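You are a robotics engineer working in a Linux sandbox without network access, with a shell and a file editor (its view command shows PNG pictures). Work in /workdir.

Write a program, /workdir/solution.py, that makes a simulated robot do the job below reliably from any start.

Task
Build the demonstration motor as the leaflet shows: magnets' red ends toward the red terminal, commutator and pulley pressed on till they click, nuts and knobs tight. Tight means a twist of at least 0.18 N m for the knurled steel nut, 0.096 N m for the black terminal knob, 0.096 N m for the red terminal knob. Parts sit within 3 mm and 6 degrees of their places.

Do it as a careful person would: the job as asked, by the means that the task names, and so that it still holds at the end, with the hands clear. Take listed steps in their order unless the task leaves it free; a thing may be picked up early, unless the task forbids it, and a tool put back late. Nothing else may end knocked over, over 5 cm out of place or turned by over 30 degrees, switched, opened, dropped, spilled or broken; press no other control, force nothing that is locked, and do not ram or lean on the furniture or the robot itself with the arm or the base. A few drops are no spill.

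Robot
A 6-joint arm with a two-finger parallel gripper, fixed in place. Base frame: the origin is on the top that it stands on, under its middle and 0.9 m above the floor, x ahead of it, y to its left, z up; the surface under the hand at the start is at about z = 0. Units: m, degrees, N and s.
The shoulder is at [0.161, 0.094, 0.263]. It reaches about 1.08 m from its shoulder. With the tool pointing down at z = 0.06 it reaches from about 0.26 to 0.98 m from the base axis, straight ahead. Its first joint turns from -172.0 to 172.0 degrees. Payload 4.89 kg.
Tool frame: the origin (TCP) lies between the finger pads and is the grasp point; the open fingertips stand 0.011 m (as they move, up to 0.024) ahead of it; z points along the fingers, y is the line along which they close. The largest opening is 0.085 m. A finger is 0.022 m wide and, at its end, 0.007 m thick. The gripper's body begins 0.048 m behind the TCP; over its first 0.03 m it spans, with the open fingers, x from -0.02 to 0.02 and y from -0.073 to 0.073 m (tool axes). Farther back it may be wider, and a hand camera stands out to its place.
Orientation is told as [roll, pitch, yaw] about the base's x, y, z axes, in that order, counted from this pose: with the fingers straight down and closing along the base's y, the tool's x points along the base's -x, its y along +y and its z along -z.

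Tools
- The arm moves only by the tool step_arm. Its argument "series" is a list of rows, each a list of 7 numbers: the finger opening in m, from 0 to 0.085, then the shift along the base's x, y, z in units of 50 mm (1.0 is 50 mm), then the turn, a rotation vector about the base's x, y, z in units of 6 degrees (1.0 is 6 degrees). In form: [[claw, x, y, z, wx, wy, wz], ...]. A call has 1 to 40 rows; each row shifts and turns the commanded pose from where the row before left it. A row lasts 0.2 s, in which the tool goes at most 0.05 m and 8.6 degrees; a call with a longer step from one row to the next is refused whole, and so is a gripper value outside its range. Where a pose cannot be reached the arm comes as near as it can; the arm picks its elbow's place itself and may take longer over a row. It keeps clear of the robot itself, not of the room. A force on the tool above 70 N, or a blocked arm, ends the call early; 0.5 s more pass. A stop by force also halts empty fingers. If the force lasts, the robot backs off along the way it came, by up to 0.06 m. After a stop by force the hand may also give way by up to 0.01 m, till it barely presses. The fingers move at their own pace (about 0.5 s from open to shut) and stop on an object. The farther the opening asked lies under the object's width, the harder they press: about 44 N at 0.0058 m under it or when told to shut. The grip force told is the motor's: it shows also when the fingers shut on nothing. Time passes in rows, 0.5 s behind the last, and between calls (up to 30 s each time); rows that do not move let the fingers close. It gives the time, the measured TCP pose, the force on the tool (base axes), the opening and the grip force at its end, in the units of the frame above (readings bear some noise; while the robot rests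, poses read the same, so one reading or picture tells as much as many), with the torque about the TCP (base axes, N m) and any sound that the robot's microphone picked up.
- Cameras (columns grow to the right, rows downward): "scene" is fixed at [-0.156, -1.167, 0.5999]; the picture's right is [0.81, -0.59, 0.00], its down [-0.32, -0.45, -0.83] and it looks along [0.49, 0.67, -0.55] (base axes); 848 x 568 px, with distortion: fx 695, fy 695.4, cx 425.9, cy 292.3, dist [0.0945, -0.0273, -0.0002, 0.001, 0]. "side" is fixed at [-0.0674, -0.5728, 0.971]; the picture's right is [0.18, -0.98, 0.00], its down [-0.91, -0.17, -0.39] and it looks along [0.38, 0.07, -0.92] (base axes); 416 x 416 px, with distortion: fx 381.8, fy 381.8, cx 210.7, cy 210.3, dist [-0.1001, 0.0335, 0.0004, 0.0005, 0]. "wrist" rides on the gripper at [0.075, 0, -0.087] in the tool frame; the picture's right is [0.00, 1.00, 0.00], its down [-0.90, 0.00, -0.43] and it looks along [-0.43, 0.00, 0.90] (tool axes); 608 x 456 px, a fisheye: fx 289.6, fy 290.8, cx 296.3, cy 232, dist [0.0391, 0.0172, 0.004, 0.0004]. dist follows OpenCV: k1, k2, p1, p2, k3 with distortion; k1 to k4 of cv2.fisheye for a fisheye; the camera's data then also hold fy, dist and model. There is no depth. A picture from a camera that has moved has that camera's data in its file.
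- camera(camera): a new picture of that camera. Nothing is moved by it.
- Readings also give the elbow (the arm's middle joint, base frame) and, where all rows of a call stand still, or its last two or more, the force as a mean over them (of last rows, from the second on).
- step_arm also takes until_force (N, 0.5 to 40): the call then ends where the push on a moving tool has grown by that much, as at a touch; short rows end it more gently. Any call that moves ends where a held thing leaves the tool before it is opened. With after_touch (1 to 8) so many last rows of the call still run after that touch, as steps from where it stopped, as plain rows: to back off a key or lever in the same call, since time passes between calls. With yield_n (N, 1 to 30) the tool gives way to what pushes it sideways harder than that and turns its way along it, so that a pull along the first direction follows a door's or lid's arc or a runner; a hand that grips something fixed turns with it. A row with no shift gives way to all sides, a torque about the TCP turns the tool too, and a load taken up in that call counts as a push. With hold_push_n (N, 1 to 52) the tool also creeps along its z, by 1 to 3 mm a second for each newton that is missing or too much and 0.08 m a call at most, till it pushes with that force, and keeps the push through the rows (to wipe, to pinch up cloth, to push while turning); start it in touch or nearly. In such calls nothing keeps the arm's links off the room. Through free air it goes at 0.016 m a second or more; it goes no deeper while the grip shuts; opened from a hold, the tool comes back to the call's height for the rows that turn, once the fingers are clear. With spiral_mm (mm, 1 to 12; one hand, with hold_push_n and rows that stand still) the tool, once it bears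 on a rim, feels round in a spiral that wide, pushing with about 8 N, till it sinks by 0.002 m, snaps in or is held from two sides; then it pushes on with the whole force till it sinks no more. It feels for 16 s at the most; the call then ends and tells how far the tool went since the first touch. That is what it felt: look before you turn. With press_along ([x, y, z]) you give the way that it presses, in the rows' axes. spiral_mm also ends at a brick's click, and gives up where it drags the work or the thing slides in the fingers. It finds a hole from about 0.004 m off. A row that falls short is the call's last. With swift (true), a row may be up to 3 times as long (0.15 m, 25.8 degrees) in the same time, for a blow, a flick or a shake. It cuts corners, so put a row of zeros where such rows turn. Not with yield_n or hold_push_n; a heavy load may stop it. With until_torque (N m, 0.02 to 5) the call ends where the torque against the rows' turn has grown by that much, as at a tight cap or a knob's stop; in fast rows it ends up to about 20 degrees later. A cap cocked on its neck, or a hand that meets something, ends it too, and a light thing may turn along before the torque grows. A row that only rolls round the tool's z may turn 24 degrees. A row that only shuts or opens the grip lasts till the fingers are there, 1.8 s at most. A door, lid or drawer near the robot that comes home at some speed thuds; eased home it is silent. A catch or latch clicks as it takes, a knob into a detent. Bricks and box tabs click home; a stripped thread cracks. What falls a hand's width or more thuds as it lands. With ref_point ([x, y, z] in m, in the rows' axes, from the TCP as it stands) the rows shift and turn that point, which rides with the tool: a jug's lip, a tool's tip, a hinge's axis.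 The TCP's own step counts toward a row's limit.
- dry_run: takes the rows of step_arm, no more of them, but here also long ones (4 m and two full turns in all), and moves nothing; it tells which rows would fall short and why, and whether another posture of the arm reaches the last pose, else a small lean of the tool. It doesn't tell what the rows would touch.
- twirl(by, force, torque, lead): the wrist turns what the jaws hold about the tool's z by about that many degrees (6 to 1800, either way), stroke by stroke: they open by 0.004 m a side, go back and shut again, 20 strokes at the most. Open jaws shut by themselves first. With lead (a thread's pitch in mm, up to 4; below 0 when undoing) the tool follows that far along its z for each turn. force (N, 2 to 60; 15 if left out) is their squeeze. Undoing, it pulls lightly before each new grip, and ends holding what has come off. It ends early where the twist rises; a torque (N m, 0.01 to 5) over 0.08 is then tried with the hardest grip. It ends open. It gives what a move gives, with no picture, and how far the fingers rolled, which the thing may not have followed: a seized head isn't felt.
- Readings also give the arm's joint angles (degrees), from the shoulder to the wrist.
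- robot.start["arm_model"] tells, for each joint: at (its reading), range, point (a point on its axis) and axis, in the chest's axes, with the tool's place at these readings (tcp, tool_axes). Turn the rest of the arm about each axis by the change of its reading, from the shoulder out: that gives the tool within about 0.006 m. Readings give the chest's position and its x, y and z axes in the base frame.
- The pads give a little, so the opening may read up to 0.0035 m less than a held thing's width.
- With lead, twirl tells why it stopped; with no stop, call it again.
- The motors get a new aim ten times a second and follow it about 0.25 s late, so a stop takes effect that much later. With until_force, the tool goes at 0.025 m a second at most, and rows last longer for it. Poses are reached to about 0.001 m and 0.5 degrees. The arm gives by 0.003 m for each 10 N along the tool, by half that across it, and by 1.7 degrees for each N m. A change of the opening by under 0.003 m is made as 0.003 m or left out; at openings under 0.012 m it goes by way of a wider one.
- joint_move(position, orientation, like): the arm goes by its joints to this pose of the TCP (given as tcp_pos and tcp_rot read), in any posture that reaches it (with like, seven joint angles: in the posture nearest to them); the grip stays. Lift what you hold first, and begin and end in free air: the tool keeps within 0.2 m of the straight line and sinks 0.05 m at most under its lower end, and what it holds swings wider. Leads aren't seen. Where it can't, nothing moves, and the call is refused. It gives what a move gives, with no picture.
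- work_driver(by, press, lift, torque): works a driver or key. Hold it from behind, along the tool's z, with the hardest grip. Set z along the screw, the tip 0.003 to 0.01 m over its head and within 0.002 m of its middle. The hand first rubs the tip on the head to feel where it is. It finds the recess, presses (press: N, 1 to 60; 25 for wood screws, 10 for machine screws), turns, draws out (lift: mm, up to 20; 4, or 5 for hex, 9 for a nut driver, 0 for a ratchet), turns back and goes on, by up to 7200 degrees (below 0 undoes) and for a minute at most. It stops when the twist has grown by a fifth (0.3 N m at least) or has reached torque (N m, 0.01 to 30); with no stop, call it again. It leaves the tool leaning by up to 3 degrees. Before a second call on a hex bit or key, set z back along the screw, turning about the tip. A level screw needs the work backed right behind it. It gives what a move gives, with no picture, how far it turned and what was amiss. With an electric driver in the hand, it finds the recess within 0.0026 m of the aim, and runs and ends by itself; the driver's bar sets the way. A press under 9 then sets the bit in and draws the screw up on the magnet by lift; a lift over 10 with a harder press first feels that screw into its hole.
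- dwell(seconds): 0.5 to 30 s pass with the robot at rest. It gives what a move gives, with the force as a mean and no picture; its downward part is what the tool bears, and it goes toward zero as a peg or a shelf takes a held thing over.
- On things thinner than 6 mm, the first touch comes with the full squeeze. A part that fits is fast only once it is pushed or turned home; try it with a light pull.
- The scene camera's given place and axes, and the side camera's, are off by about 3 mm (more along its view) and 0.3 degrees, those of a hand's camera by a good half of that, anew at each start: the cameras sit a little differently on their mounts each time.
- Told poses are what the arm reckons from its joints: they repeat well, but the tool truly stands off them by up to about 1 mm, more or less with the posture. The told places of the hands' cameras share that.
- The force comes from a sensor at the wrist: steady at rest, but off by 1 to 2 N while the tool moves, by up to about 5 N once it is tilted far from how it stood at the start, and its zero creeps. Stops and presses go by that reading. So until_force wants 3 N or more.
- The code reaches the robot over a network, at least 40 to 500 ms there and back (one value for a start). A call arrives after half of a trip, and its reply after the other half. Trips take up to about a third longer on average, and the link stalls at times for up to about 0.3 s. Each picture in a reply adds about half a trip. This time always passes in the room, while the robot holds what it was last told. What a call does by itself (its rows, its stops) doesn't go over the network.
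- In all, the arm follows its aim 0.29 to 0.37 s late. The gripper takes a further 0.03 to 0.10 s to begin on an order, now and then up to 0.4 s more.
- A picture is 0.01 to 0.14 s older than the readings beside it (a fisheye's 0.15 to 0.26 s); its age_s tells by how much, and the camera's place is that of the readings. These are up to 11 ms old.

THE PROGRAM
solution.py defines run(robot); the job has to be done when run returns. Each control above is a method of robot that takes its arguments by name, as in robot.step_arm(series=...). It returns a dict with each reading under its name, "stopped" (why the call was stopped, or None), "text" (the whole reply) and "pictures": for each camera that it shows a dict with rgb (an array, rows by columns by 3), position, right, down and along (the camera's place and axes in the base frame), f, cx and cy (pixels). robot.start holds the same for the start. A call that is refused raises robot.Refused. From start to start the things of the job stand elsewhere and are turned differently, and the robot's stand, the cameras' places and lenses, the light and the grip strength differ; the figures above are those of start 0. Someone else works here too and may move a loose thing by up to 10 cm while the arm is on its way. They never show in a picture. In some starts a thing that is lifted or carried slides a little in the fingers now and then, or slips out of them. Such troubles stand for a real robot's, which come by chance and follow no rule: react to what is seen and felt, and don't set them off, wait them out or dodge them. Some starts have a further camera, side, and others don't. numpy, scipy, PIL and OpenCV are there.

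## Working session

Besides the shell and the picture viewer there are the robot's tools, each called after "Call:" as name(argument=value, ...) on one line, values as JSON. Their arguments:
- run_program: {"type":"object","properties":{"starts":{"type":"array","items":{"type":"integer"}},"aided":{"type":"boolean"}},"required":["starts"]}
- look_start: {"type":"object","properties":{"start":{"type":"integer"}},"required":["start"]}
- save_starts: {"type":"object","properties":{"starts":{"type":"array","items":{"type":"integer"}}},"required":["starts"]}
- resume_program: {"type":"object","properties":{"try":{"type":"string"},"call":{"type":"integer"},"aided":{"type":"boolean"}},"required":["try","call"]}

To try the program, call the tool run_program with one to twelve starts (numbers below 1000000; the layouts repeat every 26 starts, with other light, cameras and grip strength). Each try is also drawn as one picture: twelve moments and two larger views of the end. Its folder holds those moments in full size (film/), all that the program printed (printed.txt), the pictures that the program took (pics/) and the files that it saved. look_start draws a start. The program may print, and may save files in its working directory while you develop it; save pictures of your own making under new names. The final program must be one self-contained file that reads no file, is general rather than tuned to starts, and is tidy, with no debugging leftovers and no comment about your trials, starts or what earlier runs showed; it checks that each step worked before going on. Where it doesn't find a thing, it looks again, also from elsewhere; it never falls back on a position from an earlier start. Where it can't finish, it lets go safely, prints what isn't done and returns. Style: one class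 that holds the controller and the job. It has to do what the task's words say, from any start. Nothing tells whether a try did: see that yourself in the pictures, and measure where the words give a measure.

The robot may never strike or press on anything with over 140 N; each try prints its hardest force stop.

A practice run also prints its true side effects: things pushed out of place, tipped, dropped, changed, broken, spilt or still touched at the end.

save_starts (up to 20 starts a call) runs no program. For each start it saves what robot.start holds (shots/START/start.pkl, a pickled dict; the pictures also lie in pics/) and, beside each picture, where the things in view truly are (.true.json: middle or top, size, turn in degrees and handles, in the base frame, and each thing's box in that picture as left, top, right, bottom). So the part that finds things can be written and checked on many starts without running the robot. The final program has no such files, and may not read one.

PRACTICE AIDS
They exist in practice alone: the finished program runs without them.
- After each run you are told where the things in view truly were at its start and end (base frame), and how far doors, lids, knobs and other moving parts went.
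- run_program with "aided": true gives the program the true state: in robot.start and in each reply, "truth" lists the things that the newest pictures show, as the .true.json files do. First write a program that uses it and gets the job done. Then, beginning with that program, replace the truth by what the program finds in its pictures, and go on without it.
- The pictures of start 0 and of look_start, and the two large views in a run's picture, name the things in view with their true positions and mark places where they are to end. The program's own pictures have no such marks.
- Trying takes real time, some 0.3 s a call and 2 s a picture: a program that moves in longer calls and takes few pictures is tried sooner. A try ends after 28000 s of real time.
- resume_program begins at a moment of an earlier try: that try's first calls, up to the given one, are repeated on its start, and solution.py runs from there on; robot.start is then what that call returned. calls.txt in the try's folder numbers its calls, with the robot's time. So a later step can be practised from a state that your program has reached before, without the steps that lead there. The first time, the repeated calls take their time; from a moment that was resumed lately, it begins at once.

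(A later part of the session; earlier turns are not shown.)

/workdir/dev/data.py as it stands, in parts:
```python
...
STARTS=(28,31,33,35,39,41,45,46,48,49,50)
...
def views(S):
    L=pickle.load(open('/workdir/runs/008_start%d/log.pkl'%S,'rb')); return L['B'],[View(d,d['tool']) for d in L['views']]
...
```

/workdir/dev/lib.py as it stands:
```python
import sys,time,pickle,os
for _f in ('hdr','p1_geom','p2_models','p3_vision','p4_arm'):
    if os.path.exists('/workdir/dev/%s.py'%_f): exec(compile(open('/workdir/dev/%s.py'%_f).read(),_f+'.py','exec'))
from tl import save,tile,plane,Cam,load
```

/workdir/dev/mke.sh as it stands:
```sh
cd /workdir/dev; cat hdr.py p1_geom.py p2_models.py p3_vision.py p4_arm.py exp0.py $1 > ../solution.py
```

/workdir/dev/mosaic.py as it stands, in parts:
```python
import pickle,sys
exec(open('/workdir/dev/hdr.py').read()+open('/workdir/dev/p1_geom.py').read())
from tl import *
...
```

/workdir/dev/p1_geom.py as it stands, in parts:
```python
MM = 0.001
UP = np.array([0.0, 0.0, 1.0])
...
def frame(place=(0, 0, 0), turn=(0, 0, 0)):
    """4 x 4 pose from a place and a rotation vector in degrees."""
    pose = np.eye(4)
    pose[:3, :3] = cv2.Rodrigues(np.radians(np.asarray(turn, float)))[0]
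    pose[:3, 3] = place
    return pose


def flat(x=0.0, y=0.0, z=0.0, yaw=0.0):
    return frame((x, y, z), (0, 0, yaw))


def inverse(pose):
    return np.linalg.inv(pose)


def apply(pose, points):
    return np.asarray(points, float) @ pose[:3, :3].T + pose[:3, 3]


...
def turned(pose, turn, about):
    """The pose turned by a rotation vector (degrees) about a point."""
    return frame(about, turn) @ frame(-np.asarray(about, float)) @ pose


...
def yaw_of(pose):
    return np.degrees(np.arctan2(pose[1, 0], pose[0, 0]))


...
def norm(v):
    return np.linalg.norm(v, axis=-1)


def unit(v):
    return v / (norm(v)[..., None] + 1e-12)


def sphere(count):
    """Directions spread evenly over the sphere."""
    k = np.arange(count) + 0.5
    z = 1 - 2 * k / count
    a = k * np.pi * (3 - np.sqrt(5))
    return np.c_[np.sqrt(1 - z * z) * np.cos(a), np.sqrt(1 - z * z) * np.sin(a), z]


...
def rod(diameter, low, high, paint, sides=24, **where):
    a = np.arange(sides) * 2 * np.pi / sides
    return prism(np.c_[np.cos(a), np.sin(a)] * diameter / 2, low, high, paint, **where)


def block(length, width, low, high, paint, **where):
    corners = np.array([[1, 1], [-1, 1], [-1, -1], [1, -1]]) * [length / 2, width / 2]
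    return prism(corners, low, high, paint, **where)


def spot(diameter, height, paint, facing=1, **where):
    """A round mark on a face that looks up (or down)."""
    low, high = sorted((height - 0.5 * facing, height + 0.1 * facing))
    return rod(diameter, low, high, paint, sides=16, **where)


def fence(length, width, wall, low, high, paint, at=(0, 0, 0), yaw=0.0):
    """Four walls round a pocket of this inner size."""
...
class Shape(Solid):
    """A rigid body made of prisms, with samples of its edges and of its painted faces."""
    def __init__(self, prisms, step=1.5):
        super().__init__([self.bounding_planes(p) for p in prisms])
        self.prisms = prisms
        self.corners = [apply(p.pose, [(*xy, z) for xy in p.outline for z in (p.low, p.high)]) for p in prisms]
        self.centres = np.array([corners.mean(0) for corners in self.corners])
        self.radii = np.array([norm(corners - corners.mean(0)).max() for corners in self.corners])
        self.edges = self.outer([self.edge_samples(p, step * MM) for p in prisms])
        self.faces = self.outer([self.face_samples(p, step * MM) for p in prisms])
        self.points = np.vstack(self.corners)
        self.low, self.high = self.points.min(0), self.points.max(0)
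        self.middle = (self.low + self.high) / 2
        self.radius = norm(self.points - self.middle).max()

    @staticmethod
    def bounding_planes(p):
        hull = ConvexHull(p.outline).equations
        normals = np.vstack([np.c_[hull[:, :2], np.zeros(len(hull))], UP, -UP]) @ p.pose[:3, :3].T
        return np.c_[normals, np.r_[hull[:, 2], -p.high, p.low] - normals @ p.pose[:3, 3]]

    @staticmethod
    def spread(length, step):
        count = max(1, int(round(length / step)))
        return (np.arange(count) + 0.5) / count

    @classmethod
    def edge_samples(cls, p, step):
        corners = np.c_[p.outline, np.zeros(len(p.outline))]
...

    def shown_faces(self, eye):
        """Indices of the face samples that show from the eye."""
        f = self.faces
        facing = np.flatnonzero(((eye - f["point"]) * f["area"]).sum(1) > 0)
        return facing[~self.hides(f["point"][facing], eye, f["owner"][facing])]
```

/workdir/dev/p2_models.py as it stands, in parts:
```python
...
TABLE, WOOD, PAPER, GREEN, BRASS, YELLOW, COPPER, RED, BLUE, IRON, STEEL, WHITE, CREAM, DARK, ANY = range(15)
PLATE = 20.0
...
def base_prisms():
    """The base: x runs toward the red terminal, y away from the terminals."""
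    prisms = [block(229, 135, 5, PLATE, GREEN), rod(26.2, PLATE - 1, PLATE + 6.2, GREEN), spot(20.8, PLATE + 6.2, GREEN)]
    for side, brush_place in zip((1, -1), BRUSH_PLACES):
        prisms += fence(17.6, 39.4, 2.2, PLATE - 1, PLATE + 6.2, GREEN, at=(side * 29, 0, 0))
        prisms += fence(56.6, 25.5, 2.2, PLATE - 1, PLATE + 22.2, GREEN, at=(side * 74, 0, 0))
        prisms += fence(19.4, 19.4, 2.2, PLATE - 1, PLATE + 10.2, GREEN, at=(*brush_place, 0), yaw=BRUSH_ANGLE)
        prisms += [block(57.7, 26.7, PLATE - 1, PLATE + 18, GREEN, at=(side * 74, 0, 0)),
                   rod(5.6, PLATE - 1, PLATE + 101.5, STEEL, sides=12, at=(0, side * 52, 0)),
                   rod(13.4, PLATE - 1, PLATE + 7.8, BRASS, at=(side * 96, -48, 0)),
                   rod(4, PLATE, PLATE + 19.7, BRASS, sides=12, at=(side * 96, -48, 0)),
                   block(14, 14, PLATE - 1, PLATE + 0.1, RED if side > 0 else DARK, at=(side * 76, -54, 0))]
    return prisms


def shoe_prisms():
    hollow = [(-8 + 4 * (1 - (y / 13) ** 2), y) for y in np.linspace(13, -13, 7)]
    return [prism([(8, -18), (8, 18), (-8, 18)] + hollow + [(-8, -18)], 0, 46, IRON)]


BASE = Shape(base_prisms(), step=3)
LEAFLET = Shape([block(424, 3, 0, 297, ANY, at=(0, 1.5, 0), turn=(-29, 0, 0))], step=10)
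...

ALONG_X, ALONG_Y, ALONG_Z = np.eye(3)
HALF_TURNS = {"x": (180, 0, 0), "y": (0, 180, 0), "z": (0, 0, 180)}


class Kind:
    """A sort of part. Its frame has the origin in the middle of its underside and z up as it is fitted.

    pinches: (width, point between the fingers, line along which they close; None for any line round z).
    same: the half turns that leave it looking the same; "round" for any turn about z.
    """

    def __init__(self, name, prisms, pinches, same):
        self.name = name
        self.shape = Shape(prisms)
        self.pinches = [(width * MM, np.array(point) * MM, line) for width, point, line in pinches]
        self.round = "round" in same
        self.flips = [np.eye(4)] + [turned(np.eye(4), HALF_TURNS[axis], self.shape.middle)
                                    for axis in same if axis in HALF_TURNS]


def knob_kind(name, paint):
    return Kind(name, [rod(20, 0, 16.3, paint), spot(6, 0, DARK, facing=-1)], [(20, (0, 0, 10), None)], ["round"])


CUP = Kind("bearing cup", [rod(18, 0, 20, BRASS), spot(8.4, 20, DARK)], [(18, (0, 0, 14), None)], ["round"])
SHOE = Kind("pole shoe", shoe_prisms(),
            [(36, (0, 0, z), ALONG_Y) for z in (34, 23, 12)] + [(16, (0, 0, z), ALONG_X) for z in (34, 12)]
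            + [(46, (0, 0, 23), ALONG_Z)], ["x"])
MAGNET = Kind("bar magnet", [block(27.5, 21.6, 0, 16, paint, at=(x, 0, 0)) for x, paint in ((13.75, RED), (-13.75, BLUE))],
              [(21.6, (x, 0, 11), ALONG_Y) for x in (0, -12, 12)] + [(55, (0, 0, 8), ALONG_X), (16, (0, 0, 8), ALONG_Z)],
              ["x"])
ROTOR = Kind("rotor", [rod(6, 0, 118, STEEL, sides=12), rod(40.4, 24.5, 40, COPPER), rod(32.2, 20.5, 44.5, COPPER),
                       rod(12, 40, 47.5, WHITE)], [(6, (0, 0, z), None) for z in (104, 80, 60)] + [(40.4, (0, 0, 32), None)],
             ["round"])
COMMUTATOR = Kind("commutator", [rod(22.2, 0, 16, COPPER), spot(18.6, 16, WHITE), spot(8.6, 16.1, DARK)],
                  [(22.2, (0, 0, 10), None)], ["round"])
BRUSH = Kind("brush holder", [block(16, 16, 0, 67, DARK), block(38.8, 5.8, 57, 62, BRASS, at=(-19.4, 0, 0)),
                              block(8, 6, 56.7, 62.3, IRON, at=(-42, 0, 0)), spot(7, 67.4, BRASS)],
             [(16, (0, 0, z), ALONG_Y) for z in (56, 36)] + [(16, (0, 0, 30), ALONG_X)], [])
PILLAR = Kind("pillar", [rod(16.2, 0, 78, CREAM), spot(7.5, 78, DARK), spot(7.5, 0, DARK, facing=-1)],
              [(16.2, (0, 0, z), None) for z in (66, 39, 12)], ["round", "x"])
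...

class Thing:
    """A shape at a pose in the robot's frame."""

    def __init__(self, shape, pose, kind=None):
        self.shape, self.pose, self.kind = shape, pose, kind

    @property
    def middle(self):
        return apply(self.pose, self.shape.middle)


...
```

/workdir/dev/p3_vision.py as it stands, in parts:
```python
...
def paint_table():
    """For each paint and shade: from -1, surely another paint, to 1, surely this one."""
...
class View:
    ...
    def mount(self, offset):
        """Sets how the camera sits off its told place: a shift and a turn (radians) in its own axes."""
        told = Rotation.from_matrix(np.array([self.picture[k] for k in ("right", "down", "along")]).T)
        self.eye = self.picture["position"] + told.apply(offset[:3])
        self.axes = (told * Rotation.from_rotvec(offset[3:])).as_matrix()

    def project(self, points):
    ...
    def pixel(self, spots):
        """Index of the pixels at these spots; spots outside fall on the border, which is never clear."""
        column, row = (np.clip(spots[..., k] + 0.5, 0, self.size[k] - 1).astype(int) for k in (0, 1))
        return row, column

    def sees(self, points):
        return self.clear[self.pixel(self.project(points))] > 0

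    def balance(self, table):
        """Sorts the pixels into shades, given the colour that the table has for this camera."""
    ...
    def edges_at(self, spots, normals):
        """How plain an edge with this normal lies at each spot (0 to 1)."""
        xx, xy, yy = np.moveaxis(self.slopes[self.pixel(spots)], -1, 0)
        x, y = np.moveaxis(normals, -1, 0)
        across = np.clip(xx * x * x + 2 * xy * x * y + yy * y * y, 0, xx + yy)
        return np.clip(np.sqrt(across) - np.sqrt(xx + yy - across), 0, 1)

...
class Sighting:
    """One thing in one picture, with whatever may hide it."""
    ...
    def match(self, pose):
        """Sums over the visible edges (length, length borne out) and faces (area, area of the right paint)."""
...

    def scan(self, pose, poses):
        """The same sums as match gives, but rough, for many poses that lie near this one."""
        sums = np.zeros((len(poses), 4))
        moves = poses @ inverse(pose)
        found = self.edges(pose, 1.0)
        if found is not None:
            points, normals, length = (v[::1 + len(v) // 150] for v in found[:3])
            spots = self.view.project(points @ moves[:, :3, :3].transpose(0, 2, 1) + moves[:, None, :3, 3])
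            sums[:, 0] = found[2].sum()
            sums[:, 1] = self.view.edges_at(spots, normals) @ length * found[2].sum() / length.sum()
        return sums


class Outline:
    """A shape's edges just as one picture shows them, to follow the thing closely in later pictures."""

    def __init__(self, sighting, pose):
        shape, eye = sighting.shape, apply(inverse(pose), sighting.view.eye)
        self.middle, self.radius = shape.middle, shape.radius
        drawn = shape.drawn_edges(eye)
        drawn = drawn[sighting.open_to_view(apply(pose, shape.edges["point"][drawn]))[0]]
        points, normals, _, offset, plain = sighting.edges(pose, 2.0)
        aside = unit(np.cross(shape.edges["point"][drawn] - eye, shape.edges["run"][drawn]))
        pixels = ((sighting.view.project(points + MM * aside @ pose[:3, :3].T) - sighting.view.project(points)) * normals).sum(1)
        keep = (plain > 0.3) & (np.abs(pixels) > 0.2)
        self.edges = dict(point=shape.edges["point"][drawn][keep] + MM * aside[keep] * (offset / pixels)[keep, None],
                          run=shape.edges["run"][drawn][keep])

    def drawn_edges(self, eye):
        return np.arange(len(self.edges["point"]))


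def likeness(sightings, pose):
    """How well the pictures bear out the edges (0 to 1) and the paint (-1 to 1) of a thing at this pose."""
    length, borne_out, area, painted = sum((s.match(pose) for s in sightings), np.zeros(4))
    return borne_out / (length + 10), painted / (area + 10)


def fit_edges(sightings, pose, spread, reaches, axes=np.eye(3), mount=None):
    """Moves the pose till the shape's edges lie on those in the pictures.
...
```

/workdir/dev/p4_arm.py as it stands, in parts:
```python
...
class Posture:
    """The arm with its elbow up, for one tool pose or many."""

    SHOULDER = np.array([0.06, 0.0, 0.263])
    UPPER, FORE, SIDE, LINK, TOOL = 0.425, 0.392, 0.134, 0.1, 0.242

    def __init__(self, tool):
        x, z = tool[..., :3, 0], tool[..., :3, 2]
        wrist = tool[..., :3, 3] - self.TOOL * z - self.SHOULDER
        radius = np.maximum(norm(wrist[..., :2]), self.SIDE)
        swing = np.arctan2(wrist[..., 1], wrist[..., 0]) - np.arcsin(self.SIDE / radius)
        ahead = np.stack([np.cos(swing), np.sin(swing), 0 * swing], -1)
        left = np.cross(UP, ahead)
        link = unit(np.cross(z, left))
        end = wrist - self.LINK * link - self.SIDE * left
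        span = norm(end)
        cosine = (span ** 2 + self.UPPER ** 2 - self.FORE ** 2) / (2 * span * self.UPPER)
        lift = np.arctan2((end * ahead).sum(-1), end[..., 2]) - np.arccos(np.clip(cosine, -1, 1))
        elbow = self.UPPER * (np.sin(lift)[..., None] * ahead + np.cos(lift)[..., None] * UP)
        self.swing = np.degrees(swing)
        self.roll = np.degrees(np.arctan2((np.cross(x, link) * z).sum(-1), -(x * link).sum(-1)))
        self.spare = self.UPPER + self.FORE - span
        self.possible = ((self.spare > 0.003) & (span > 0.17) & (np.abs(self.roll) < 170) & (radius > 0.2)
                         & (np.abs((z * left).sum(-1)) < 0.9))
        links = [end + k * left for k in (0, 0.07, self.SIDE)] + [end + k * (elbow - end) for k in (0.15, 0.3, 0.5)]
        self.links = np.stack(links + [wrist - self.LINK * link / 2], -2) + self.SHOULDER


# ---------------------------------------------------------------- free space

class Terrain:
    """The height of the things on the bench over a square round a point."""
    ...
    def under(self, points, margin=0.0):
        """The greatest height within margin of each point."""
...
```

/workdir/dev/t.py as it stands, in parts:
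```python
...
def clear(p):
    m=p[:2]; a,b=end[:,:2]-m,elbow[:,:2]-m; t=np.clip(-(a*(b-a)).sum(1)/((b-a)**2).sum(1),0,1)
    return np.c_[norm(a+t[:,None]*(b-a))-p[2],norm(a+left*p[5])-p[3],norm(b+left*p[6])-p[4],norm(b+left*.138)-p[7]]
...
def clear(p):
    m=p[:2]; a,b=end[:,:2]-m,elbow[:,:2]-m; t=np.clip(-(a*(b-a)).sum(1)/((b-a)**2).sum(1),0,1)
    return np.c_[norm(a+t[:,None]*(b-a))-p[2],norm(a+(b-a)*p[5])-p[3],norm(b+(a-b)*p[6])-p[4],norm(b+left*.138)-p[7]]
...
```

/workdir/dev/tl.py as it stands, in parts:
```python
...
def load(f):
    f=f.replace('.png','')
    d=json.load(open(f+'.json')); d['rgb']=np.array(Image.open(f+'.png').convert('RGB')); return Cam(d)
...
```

```bash
cd /workdir/dev
python - <<'EOF'
s=open('p3_vision.py').read()
a=s.index("    def scan(self, pose, poses):"); b=s.index("class Outline")
s=s[:a].rstrip()+"\n\n\n"+s[b:]
open('p3_vision.py','w').write(s)

s=open('p2_models.py').read()
a=s.index("BASE = Shape(base_prisms()"); b=s.index("class Thing")
new='''ALONG_X, ALONG_Y, ALONG_Z = np.eye(3)
HALF_TURNS = {"x": (180, 0, 0), "y": (0, 180, 0), "z": (0, 0, 180)}


class Kind:
    """A sort of thing. Its frame has the origin in the middle of its underside and z up as it is meant to stand.

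    paints: those that give it away in a picture.
    same: the half turns that leave it looking the same; "round" for any turn about z.
    pinches: (width, point between the fingers, line along which they close; None for any line round z).
    """

    def __init__(self, name, prisms, paints, same=(), pinches=(), count=1, step=1.5):
        self.name, self.paints, self.count = name, paints, count
        self.shape = Shape(prisms, step)
        self.pinches = [(width * MM, np.array(point) * MM, line) for width, point, line in pinches]
        self.round = "round" in same
        self.flips = [np.eye(4)] + [turned(np.eye(4), HALF_TURNS[axis], self.shape.middle)
                                    for axis in same if axis in HALF_TURNS]
        faces = self.shape.faces
        painted = np.isin(faces["paint"], paints)
        self.heart = np.average(faces["point"][painted], 0, norm(faces["area"][painted]))
        self.girth = faces["point"][painted].std(0)


def knob_kind(name, paint):
    return Kind(name, [rod(20, 0, 17, paint), spot(6, 0, DARK, facing=-1)], [paint], ["round"], [(20, (0, 0, 11), None)])


BASE = Kind("base", base_prisms(), [GREEN], step=3)
LEAFLET = Kind("leaflet", [block(424, 3, 0, 297, PAPER, at=(0, 1.5, 0), turn=(-29, 0, 0))], [PAPER], count=2, step=8)
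PLAIN_TRAY = Kind("tray", [block(131, 279, 0, 9, WOOD), rod(16, 8, 25, WOOD, at=(36, 106, 0)),
                           spot(8, 25, DARK, at=(36, 106, 0))], [WOOD], step=4)
FITTED_TRAY = Kind("tray with holders",
                   [block(131, 279, 0, 9, WOOD), rod(20, 8, 17, WOOD, at=(-37.6, -55, 0)), spot(13, 17, DARK, at=(-37.6, -55, 0))]
                   + [wall for y in (7.5, 62.5) for wall in fence(19, 19, 2, 8, 19, WOOD, at=(-37.8, y, 0))]
                   + [block(32, 8, 8, 18, WOOD, at=(38, y, 0)) for y in (-28, 28)], [WOOD], step=4)
RACK = Kind("rack", [block(105, 250, 0, 18, WOOD), block(34, 40, 17, 44, ANY, at=(26, 93, 0))]
            + [block(18, 38, 17, 44, ANY, at=(x, y, 0)) for x in (-26, 26) for y in (-93, -31, 31, 93)][:-1], [WOOD], step=4)
PEDESTAL = Kind("pedestal", [block(290, 365, 0, 104, DARK, at=(25, -38, 0))], [DARK], step=30)

CUP = Kind("bearing cup", [rod(17.7, 0, 20, BRASS), spot(8.4, 20, DARK)], [BRASS], ["round"], [(17.7, (0, 0, 14), None)])
SHOE = Kind("pole shoe", shoe_prisms(), [IRON], ["x"],
            [(36, (0, 0, z), ALONG_Y) for z in (34, 23, 12)] + [(16, (0, 0, z), ALONG_X) for z in (34, 12)]
            + [(46, (0, 0, 23), ALONG_Z)], count=2)
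MAGNET = Kind("bar magnet", [block(27.5, 21.8, 0, 16, paint, at=(x, 0, 0)) for x, paint in ((13.75, RED), (-13.75, BLUE))],
              [RED, BLUE], ["x"],
              [(22, (x, 0, 11), ALONG_Y) for x in (0, -12, 12)] + [(55, (0, 0, 8), ALONG_X), (16, (0, 0, 8), ALONG_Z)], count=2)
ROTOR = Kind("rotor", [rod(6, 0, 118, STEEL, sides=12), rod(40.4, 24.5, 40, COPPER), rod(32.2, 20.5, 44.5, COPPER),
                       rod(12, 40, 47.5, WHITE)], [COPPER], ["round"],
             [(6, (0, 0, z), None) for z in (104, 80, 60)] + [(40.4, (0, 0, 32), None)])
COMMUTATOR = Kind("commutator", [rod(22, 0, 16, COPPER), spot(18.6, 16, WHITE), spot(8.6, 16.1, DARK), spot(8, 0, DARK, facing=-1)],
                  [COPPER, WHITE], ["round"], [(21.6, (0, 0, 10), None)])
BRUSH = Kind("brush holder", [block(16, 16, 0, 67, DARK), block(38.8, 5.8, 57, 62, BRASS, at=(-19.4, 0, 0)),
                              block(8, 5, 57, 62, IRON, at=(-42, 0, 0)), rod(7, 66, 69, BRASS, sides=12)], [DARK], [],
             [(16, (0, 0, z), ALONG_Y) for z in (56, 36)] + [(16, (0, 0, 30), ALONG_X)], count=2)
PILLAR = Kind("pillar", [rod(16.1, 0, 78, CREAM), spot(7.5, 78, DARK), spot(7.5, 0, DARK, facing=-1)], [CREAM], ["round", "x"],
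              [(15.7, (0, 0, z), None) for z in (66, 39, 12)], count=2)
BRIDGE = Kind("bridge", [block(24, 128, 0, 8, STEEL)]
              + [spot(size, z, DARK, facing=1 if z else -1, at=(0, y, 0))
                 for size, y in ((12.5, 0), (7, 52), (7, -52)) for z in (8, 0)], [STEEL], ["x", "y", "z"],
              [(24, (0, y, 4), ALONG_X) for y in (0, -20, 20)] + [(8, (0, 20, 4), ALONG_Z)])
BUSH = Kind("flanged bush", [rod(19.8, 7, 18, BRASS), rod(12, 0, 7.5, BRASS), spot(8, 18, DARK), spot(6.5, 0, DARK, facing=-1)],
            [BRASS], ["round"], [(19.7, (0, 0, 14), None)])
NUT = Kind("knurled nut", [rod(26, 4, 13.5, STEEL), rod(14, 0, 4.5, STEEL), spot(7.2, 13.5, DARK), spot(7.2, 0, DARK, facing=-1)],
           [STEEL, IRON], ["round"], [(25.3, (0, 0, 9), None), (13.5, (0, 0, 6.7), ALONG_Z)], count=2)
PULLEY = Kind("pulley", [rod(36, 14.5, 18, YELLOW), rod(36, 8, 11.5, YELLOW), rod(33, 9, 17, DARK), rod(17, 0, 9, DARK)],
              [YELLOW], ["round"], [(36, (0, 0, 13), None), (18, (0, 0, 9), ALONG_Z)])
RED_KNOB = knob_kind("red knob", RED)
BLACK_KNOB = knob_kind("black knob", DARK)
PARTS = [BRIDGE, MAGNET, ROTOR, BRUSH, PILLAR, SHOE, PULLEY, NUT, COMMUTATOR, RED_KNOB, BLACK_KNOB, BUSH, CUP]


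'''
s=s[:a]+new+s[b:]
s=s.replace("rod(26.2, PLATE - 1, PLATE + 6.2, GREEN), spot","rod(26.2, PLATE - 1, PLATE + 6.2, GREEN), spot")
open('p2_models.py','w').write(s)

s=open('p4_arm.py').read()
s=s.replace('''    UPPER, FORE, SIDE, LINK, TOOL = 0.425, 0.392, 0.134, 0.1, 0.242
''','''    UPPER, FORE, SIDE, LINK, TOOL = 0.425, 0.392, 0.134, 0.1, 0.242
    MAST = np.array([-0.1, -0.18])
    MAST_GAPS = np.array([0.117, 0.1, 0.086, 0.088, 0.104, 0.09, 0.15])
''')
a=s.index("        self.possible = "); b=s.index("# ---------------------------------------------------------------- free space")
s=s[:a]+'''        forearm = [end + k * (elbow - end) for k in np.linspace(0, 1, 6)]
        gaps = norm((np.stack(forearm + [elbow + self.SIDE * left], -2) + self.SHOULDER)[..., :2] - self.MAST)
        self.mast_gap = (gaps - self.MAST_GAPS).min(-1)
        self.possible = ((self.spare > 0.003) & (span > 0.17) & (np.abs(self.roll) < 170) & (radius > 0.23)
                         & (np.abs((z * left).sum(-1)) < 0.9) & (self.mast_gap > 0))
        self.links = np.stack(forearm[:3] + [end + k * left for k in (0.07, self.SIDE)]
                              + [wrist - self.LINK * link / 2], -2) + self.SHOULDER


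'''+s[b:]
open('p4_arm.py','w').write(s)
EOF
cat > p4b_find.py <<'EOF'


# ---------------------------------------------------------------- finding things

class Sweep:
    """The shades that some pictures show at the points of a box over the bench."""

    def __init__(self, views, pose, low, high, cell, heights):
        self.cell = cell
        grid = np.meshgrid(*(np.arange(a, b, cell) for a, b in zip(low, high)), heights, indexing="ij")
        self.points = apply(pose, np.stack(grid, -1))
        self.shades = []
        for view in views:
            pixels = view.pixel(view.project(self.points))
            weight = view.clear[pixels] * np.clip(0.25 / norm(self.points - view.eye), 0.5, 1) ** 2
            self.shades.append((np.flatnonzero(weight), weight[weight > 0], view.shade[pixels][weight > 0]))

    def evidence(self, paints):
        """For each point, how well the pictures agree that it has one of these paints (-1 to 1)."""
        table = paint_table()[paints].max(0)
        total, weights = np.zeros((2, self.points.size // 3), np.float32)
        for seen, weight, shade in self.shades:
            total[seen] += weight * table[shade]
            weights[seen] += weight
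        return (total / (weights + 0.3)).reshape(self.points.shape[:3])

    def places(self, kind, free, count):
        """The likeliest places for the heart of a thing of this kind among the free points."""
        size = np.sort(kind.girth)[1] / self.cell
        evidence = np.where(free, self.evidence(kind.paints), -1) + 1
        evidence = cv2.GaussianBlur(evidence, (0, 0), 0.8 * size).reshape(evidence.shape)
        places = []
        while len(places) < count and evidence.max() > 0.35:
            places.append(self.points[np.unravel_index(evidence.argmax(), evidence.shape)])
            evidence[norm(self.points - places[-1]) < 3 * size * self.cell] = 0
        return places


def rough_scores(shape, poses, views):
    """A quick measure, for many poses at once, of how much of the pictures a shape accounts for."""
    turns, places = poses[:, :3, :3].transpose(0, 2, 1), poses[:, None, :3, 3]
    faces, edges = shape.few_faces, shape.few_edges
    scores = np.zeros(len(poses))
    for view in views:
        eye = (view.eye - places) @ poses[:, :3, :3]
        area = np.maximum((unit(eye - faces["point"]) * faces["area"]).sum(-1), 0)
        pixels = view.pixel(view.project(faces["point"] @ turns + places))
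        paint = paint_table()[faces["paint"], view.shade[pixels]] * view.clear[pixels]
        scores += 4 * (area * paint).sum(1) / norm(faces["area"]).sum()
        left, right = (((eye - edges["point"]) * edges[side]).sum(-1) > 0 for side in ("left", "right"))
        spots = view.project(edges["point"] @ turns + places)
        normals = unit(view.project((edges["point"] + edges["run"]) @ turns + places) - spots)[..., ::-1] * [1, -1]
        scores += ((left != right) * view.edges_at(spots, normals)).sum(1) / ((left != right).sum(1) + 1)
    return scores / len(views)


@lru_cache(maxsize=None)
def attitudes(kind, upright):
    """Orientations to start a search from, each with the kind's heart at the origin."""
    if upright:
        turns = [flat(yaw=yaw) for yaw in ([0] if kind.round else range(0, 360, 10))]
    else:
        tips = [frame(turn=unit(np.cross(UP, axis)) * np.degrees(np.arccos(axis[2]))) for axis in sphere(100)]
        turns = [tip @ flat(yaw=yaw) for tip in tips for yaw in ([0] if kind.round else range(0, 360, 24))]
    return np.array(turns) @ frame(-kind.heart)


def rough_poses(kind, place, views, upright, spread, count):
    """A few poses near a place that account best for the pictures, found by ever smaller random steps."""
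    dice = np.random.default_rng(0)
    poses = frame(place) @ attitudes(kind, upright)
    order, chosen = np.argsort(-rough_scores(kind.shape, poses, views)), []
    for pose in poses[order[:200]]:
        if len(chosen) < count and all(kind.angle_between(pose, other) > 35 for other in chosen):
            chosen.append(pose)
    best, tries = np.array(chosen), 40
    for size in (1, 1, 0.7, 0.5, 0.35, 0.25, 0.15):
        steps = dice.normal(size=(len(best), tries, 6)) * size * np.r_[np.multiply(spread[:3], MM), np.radians(spread[3:])]
        steps[:, 0] = 0
        poses = np.repeat(best @ frame(kind.heart), tries, 0)
        poses[:, :3, :3] = Rotation.from_rotvec(steps[..., 3:].reshape(-1, 3)).as_matrix() @ poses[:, :3, :3]
        poses[:, :3, 3] += steps[..., :3].reshape(-1, 3)
        poses = poses @ frame(-kind.heart)
        winners = rough_scores(kind.shape, poses, views).reshape(-1, tries).argmax(1)
        best = poses[np.arange(len(best)) * tries + winners]
    return list(best)
EOF
python - <<'EOF'
s=open('/workdir/dev/p1_geom.py').read()
s=s.replace('''        self.points = np.vstack(self.corners)
''','''        self.few_edges, self.few_faces = self.some(self.edges, 150), self.some(self.faces, 200)
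        self.points = np.vstack(self.corners)
''')
s=s.replace('''    def drawn_edges(self, eye):''','''    @staticmethod
    def some(samples, count):
        picked = np.random.default_rng(0).permutation(len(samples["point"]))[:count]
        return {key: value[picked] for key, value in samples.items()}

    def drawn_edges(self, eye):''').replace("\n\n\n    def shown_faces","\n\n    def shown_faces")
open('/workdir/dev/p1_geom.py','w').write(s)
s=open('/workdir/dev/p2_models.py').read()
s=s.replace('''        self.girth = faces["point"][painted].std(0)
''','''        self.girth = faces["point"][painted].std(0)

    def angle_between(self, a, b):
        """The least turn, in degrees, that makes the thing at one pose look as at the other."""
        turns = [a[:3, :3].T @ b[:3, :3] @ flip[:3, :3] for flip in self.flips]
        return np.degrees(np.arccos(np.clip(max(t[2, 2] if self.round else (t.trace() - 1) / 2 for t in turns), -1, 1)))
''')
open('/workdir/dev/p2_models.py','w').write(s)
s=open('/workdir/dev/lib.py').read().replace("'p4_arm')","'p4_arm','p4b_find')"); open('/workdir/dev/lib.py','w').write(s)
EOF
cat > tf.py <<'EOF'
from data import *
R=pickle.load(open('cal.pkl','rb'))
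def load_views(S):
    _,V=views(S); c=R[S]
    for v in V: v.mount(c['mount']); v.balance(c['table'])
    return c['B'],V
def best_views(V,p,n):
    return sorted([v for v in V if v.sees(p)],key=lambda v:norm(v.eye-p))[:n]
if __name__=='__main__':
  for S in STARTS[:int(sys.argv[1])]:
    B,V=load_views(S); t0=time.time(); out=[]
    for kind in (PLAIN_TRAY,FITTED_TRAY,RACK,LEAFLET):
        sw=Sweep(V,B,(-.8,-.35),(.55,.5),.01,[kind.heart[2]])
        for p in sw.places(kind,True,4):
            vs=best_views(V,p,6); res=[]
            if not vs: continue
            for pose in rough_poses(kind,p,vs,True,(20,20,0,0,0,5),3):
                sg=[Sighting(Thing(kind.shape,pose),v) for v in vs]; pose=fit_edges(sg,pose,(8,8,0,0,0,3),(8,6,4,3,2)); res.append((likeness(sg,pose),pose))
            l,pose=max(res,key=lambda r:sum(r[0])); q=inverse(B)@pose
            print(S,kind.name,(apply(inverse(B),p)[:2]*1000).round(),(q[:2,3]*1000).round(),round(yaw_of(q)),np.round(l,2))
    print('%.1f'%(time.time()-t0))
EOF
python tf.py 2
```

```text
28 tray [-210.  -20.] [-212.   35.] 0 [0.69 0.88]
28 tray [210. -60.] [222.  22.] 179 [0.55 0.56]
28 tray [-200.  110.] [-212.   35.] 0 [0.68 0.88]
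28 tray [210.  60.] [221.  22.] 179 [0.55 0.55]
28 tray with holders [-210.  -20.] [-212.   35.] 0 [0.42 0.88]
28 tray with holders [210. -60.] [222.  22.] 179 [0.39 0.56]
28 tray with holders [-200.  120.] [-212.   35.] 0 [0.43 0.88]
28 tray with holders [210.  60.] [221.  22.] -1 [0.51 0.54]
28 rack [-210.  -20.] [-201.   32.] -180 [0.14 0.55]
28 rack [210. -60.] [211.   9.] 180 [0.19 0.38]
28 rack [-200.  120.] [-201.   45.] -180 [0.17 0.54]
28 rack [210.  50.] [211.  24.] 177 [0.17 0.32]
28 leaflet [ 60. 250.] [ 36. 313.] 175 [0.21 0.57]
28 leaflet [-480.  190.] [-505.  296.] 163 [0.15 0.76]
13.4
31 tray [-230.   10.] [-226.   28.] -179 [0.73 0.9 ]
31 tray [200. -40.] [212.  31.] 0 [0.5  0.57]
31 tray [-210.  130.] [-226.   28.] 1 [0.73 0.9 ]
31 tray [200.  80.] [212.  35.] 180 [0.56 0.56]
31 tray with holders [-230.   10.] [-226.   28.] -179 [0.43 0.9 ]
31 tray with holders [200. -40.] [212.  35.] 180 [0.39 0.59]
31 tray with holders [-210.  130.] [-226.   28.] 1 [0.46 0.9 ]
31 tray with holders [200.  80.] [212.  15.] 0 [0.36 0.51]
31 rack [-220.   10.] [-214.   16.] -178 [0.19 0.58]
31 rack [200. -40.] [201.  18.] 1 [0.21 0.43]
31 rack [-210.  120.] [-215.   39.] 1 [0.17 0.55]
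31 rack [-250.  -90.] [-247.   -2.] -37 [0.13 0.32]
31 leaflet [-470.  190.] [-568.  235.] -153 [0.24 0.63]
31 leaflet [ 40. 260.] [ 25. 310.] -163 [0.23 0.53]
11.6
```

```bash
cd /workdir/dev; python - <<'EOF'
s=open('p4b_find.py').read()
s=s.replace('''

def rough_scores(''','''
    def footprint(self, kind, free):
        """The pose at which a large thing's outline fits best round a patch of its paint, and how well it does."""
        evidence = np.where(free, self.evidence(kind.paints), 0)[..., 0].clip(0, 1).astype(np.float32)
        half = (kind.shape.high - kind.shape.low)[:2] / 2
        reach = int((norm(half) + 0.02) / self.cell)
        offsets = np.moveaxis(np.mgrid[-reach:reach + 1, -reach:reach + 1], 0, -1) * self.cell
        best = -np.inf, None
        for yaw in np.arange(0, 180, 2):
            outside = (np.abs(offsets @ flat(yaw=yaw)[:2, :2]) - half).max(-1)
            stencil = np.clip(-outside / self.cell, -0.5, 0.5) * (outside < 0.02)
            fits = cv2.filter2D(evidence, -1, stencil / stencil[stencil > 0].sum(), borderType=cv2.BORDER_CONSTANT)
            if fits.max() > best[0]:
                x, y, _ = self.points[np.unravel_index(fits.argmax(), fits.shape)][0]
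                best = fits.max(), flat(x, y, 0, yaw + self.yaw)
        return best


def rough_scores(''').replace("self.cell = cell\n","self.cell, self.yaw = cell, yaw_of(pose)\n")
open('p4b_find.py','w').write(s)
s=open('tf.py').read()
s=s[:s.index("    for kind in (PLAIN")]+'''    things=[Thing(BASE.shape,B,BASE)]; line=''
    for kinds,z in (((PLAIN_TRAY,FITTED_TRAY),.009),)*2+(((RACK,),.018),)+(((LEAFLET,),0),)*2:
        sw=Sweep(V,B,(-.9,-.35),(.55,.5),.005,[z]); ter=Terrain(things,B[:3,3],1.0,.004)
        sc,at=sw.footprint(kinds[0],ter.under(sw.points,.01)==0); res=[]
        for kind in kinds:
            for yaw in (0,180):
                pose=at@flat(yaw=yaw)@frame(-kind.shape.middle*[1,1,0]); t=Thing(kind.shape,pose,kind); pts=apply(pose,kind.shape.few_faces['point'])
                vs=sorted(V,key=lambda v:-(v.sees(pts)/norm(pts-v.eye)).sum())[:4]
                sg=[Sighting(t,v,things) for v in vs]; t.pose=fit_edges(sg,pose,(5,5,0,0,0,1.5),(6,4,3,2)); l=sum(s.match(t.pose) for s in sg); res.append((l[1]-.4*l[0],t,likeness(sg,t.pose)))
        res.sort(key=lambda r:-r[0]); l,t,lk=res[0]; things.append(t); q=inverse(B)@t.pose
        line+=' | %s %.2f (%.0f %.0f %.0f) %.2f d%.0f'%(t.kind.name[:6],sc,*(q[:2,3]*1000),yaw_of(q),lk[0],l-res[1][0])
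    print(S,line,'%.1f'%(time.time()-t0)); out_all[S]=[(t.kind.name,t.pose) for t in things]
  pickle.dump(out_all,open('furn.pkl','wb'))
'''
s=s.replace("  for S in STARTS[:int","  out_all={}\n  for S in STARTS[:int")
open('tf.py','w').write(s)
EOF
python tf.py 11
```

```text
28  | tray 0.82 (-212 35 0) 0.71 d82 | tray w 0.59 (221 22 -1) 0.48 d61 | rack 0.34 (-378 29 -180) 0.38 d200 | leafle 0.47 (-615 209 -0) 0.77 d255 | leafle 0.44 (2 208 0) 0.91 d424 5.5
31  | tray 0.83 (-226 28 1) 0.74 d45 | tray w 0.60 (212 35 -0) 0.49 d138 | rack 0.30 (-376 29 1) 0.36 d231 | leafle 0.44 (-617 210 -0) 0.68 d211 | leafle 0.42 (2 208 0) 0.78 d437 4.7
33  | tray 0.86 (-223 19 -2) 0.77 d40 | tray w 0.59 (217 41 -4) 0.61 d302 | rack 0.29 (-371 28 1) 0.33 d116 | leafle 0.45 (-615 209 -0) 0.73 d287 | leafle 0.41 (-50 392 -160) 0.28 d45 3.9
35  | tray 0.89 (-212 35 -0) 0.78 d93 | tray w 0.60 (239 30 1) 0.62 d272 | rack 0.35 (-376 29 1) 0.34 d84 | leafle 0.45 (-618 209 -0) 0.76 d184 | leafle 0.42 (-12 208 0) 0.82 d401 4.4
39  | tray 0.83 (-198 41 1) 0.75 d78 | tray w 0.56 (212 35 -0) 0.58 d243 | rack 0.34 (-378 30 180) 0.38 d152 | leafle 0.45 (-616 209 -0) 0.67 d225 | leafle 0.43 (-52 394 -159) 0.21 d69 3.8
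41  | tray 0.81 (-226 30 5) 0.73 d33 | tray w 0.61 (231 -3 1) 0.61 d350 | rack 0.34 (-376 29 1) 0.36 d36 | leafle 0.45 (-616 209 -1) 0.65 d197 | leafle 0.43 (28 203 1) 0.82 d460 4.9
45  | tray 0.91 (-212 35 -0) 0.83 d71 | tray w 0.61 (245 5 -6) 0.59 d236 | rack 0.32 (-376 30 1) 0.35 d143 | leafle 0.43 (-616 209 -0) 0.73 d266 | leafle 0.42 (3 208 -0) 0.81 d401 4.6
46  | tray 0.82 (-208 18 -0) 0.71 d55 | tray w 0.59 (227 45 -3) 0.59 d242 | rack 0.34 (-378 30 -180) 0.38 d163 | leafle 0.42 (2 208 0) 0.78 d451 | leafle 0.41 (-616 208 -0) 0.77 d268 4.3
48  | tray 0.76 (-212 35 0) 0.73 d58 | tray w 0.60 (222 25 -3) 0.52 d147 | rack 0.33 (-376 28 1) 0.33 d42 | leafle 0.44 (-616 209 -0) 0.68 d219 | leafle 0.44 (7 207 -0) 0.81 d484 4.6
49  | tray 0.74 (-217 26 -0) 0.79 d61 | tray w 0.60 (212 35 -0) 0.63 d291 | rack 0.33 (-376 29 2) 0.37 d159 | leafle 0.41 (-616 209 -0) 0.75 d280 | leafle 0.40 (2 208 0) 0.78 d455 6.2
50  | tray 0.89 (-212 35 0) 0.79 d87 | tray w 0.59 (204 32 3) 0.60 d308 | rack 0.33 (-378 29 180) 0.41 d284 | leafle 0.45 (-616 209 -0) 0.73 d262 | leafle 0.42 (2 209 -0) 0.86 d452 4.6
```

```bash
cd /workdir/dev; wc -l *.py
```

```text
   23 data.py
   72 dimfit.py
    9 e1.py
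   24 e10.py
    7 e2.py
    8 e3.py
    9 e4.py
   15 e5.py
   11 e6.py
   15 e7.py
   15 e8.py
   17 e9.py
   99 exp0.py
   13 fitb2.py
   22 fitb3.py
   21 fitbase.py
   15 fitobs.py
   19 fitobs2.py
   19 fitobs3.py
   20 fitpaint.py
   48 fitparts.py
   12 gmm.py
   10 handchk.py
    8 hdr.py
   39 label.py
    4 lib.py
   16 mosaic.py
  232 p1_geom.py
  150 p2_models.py
  264 p3_vision.py
  126 p4_arm.py
  102 p4b_find.py
   13 showfit.py
   19 slide.py
   44 survey0.py
   27 t.py
   25 tf.py
   52 tl.py
   14 yel.py
 1658 total
```

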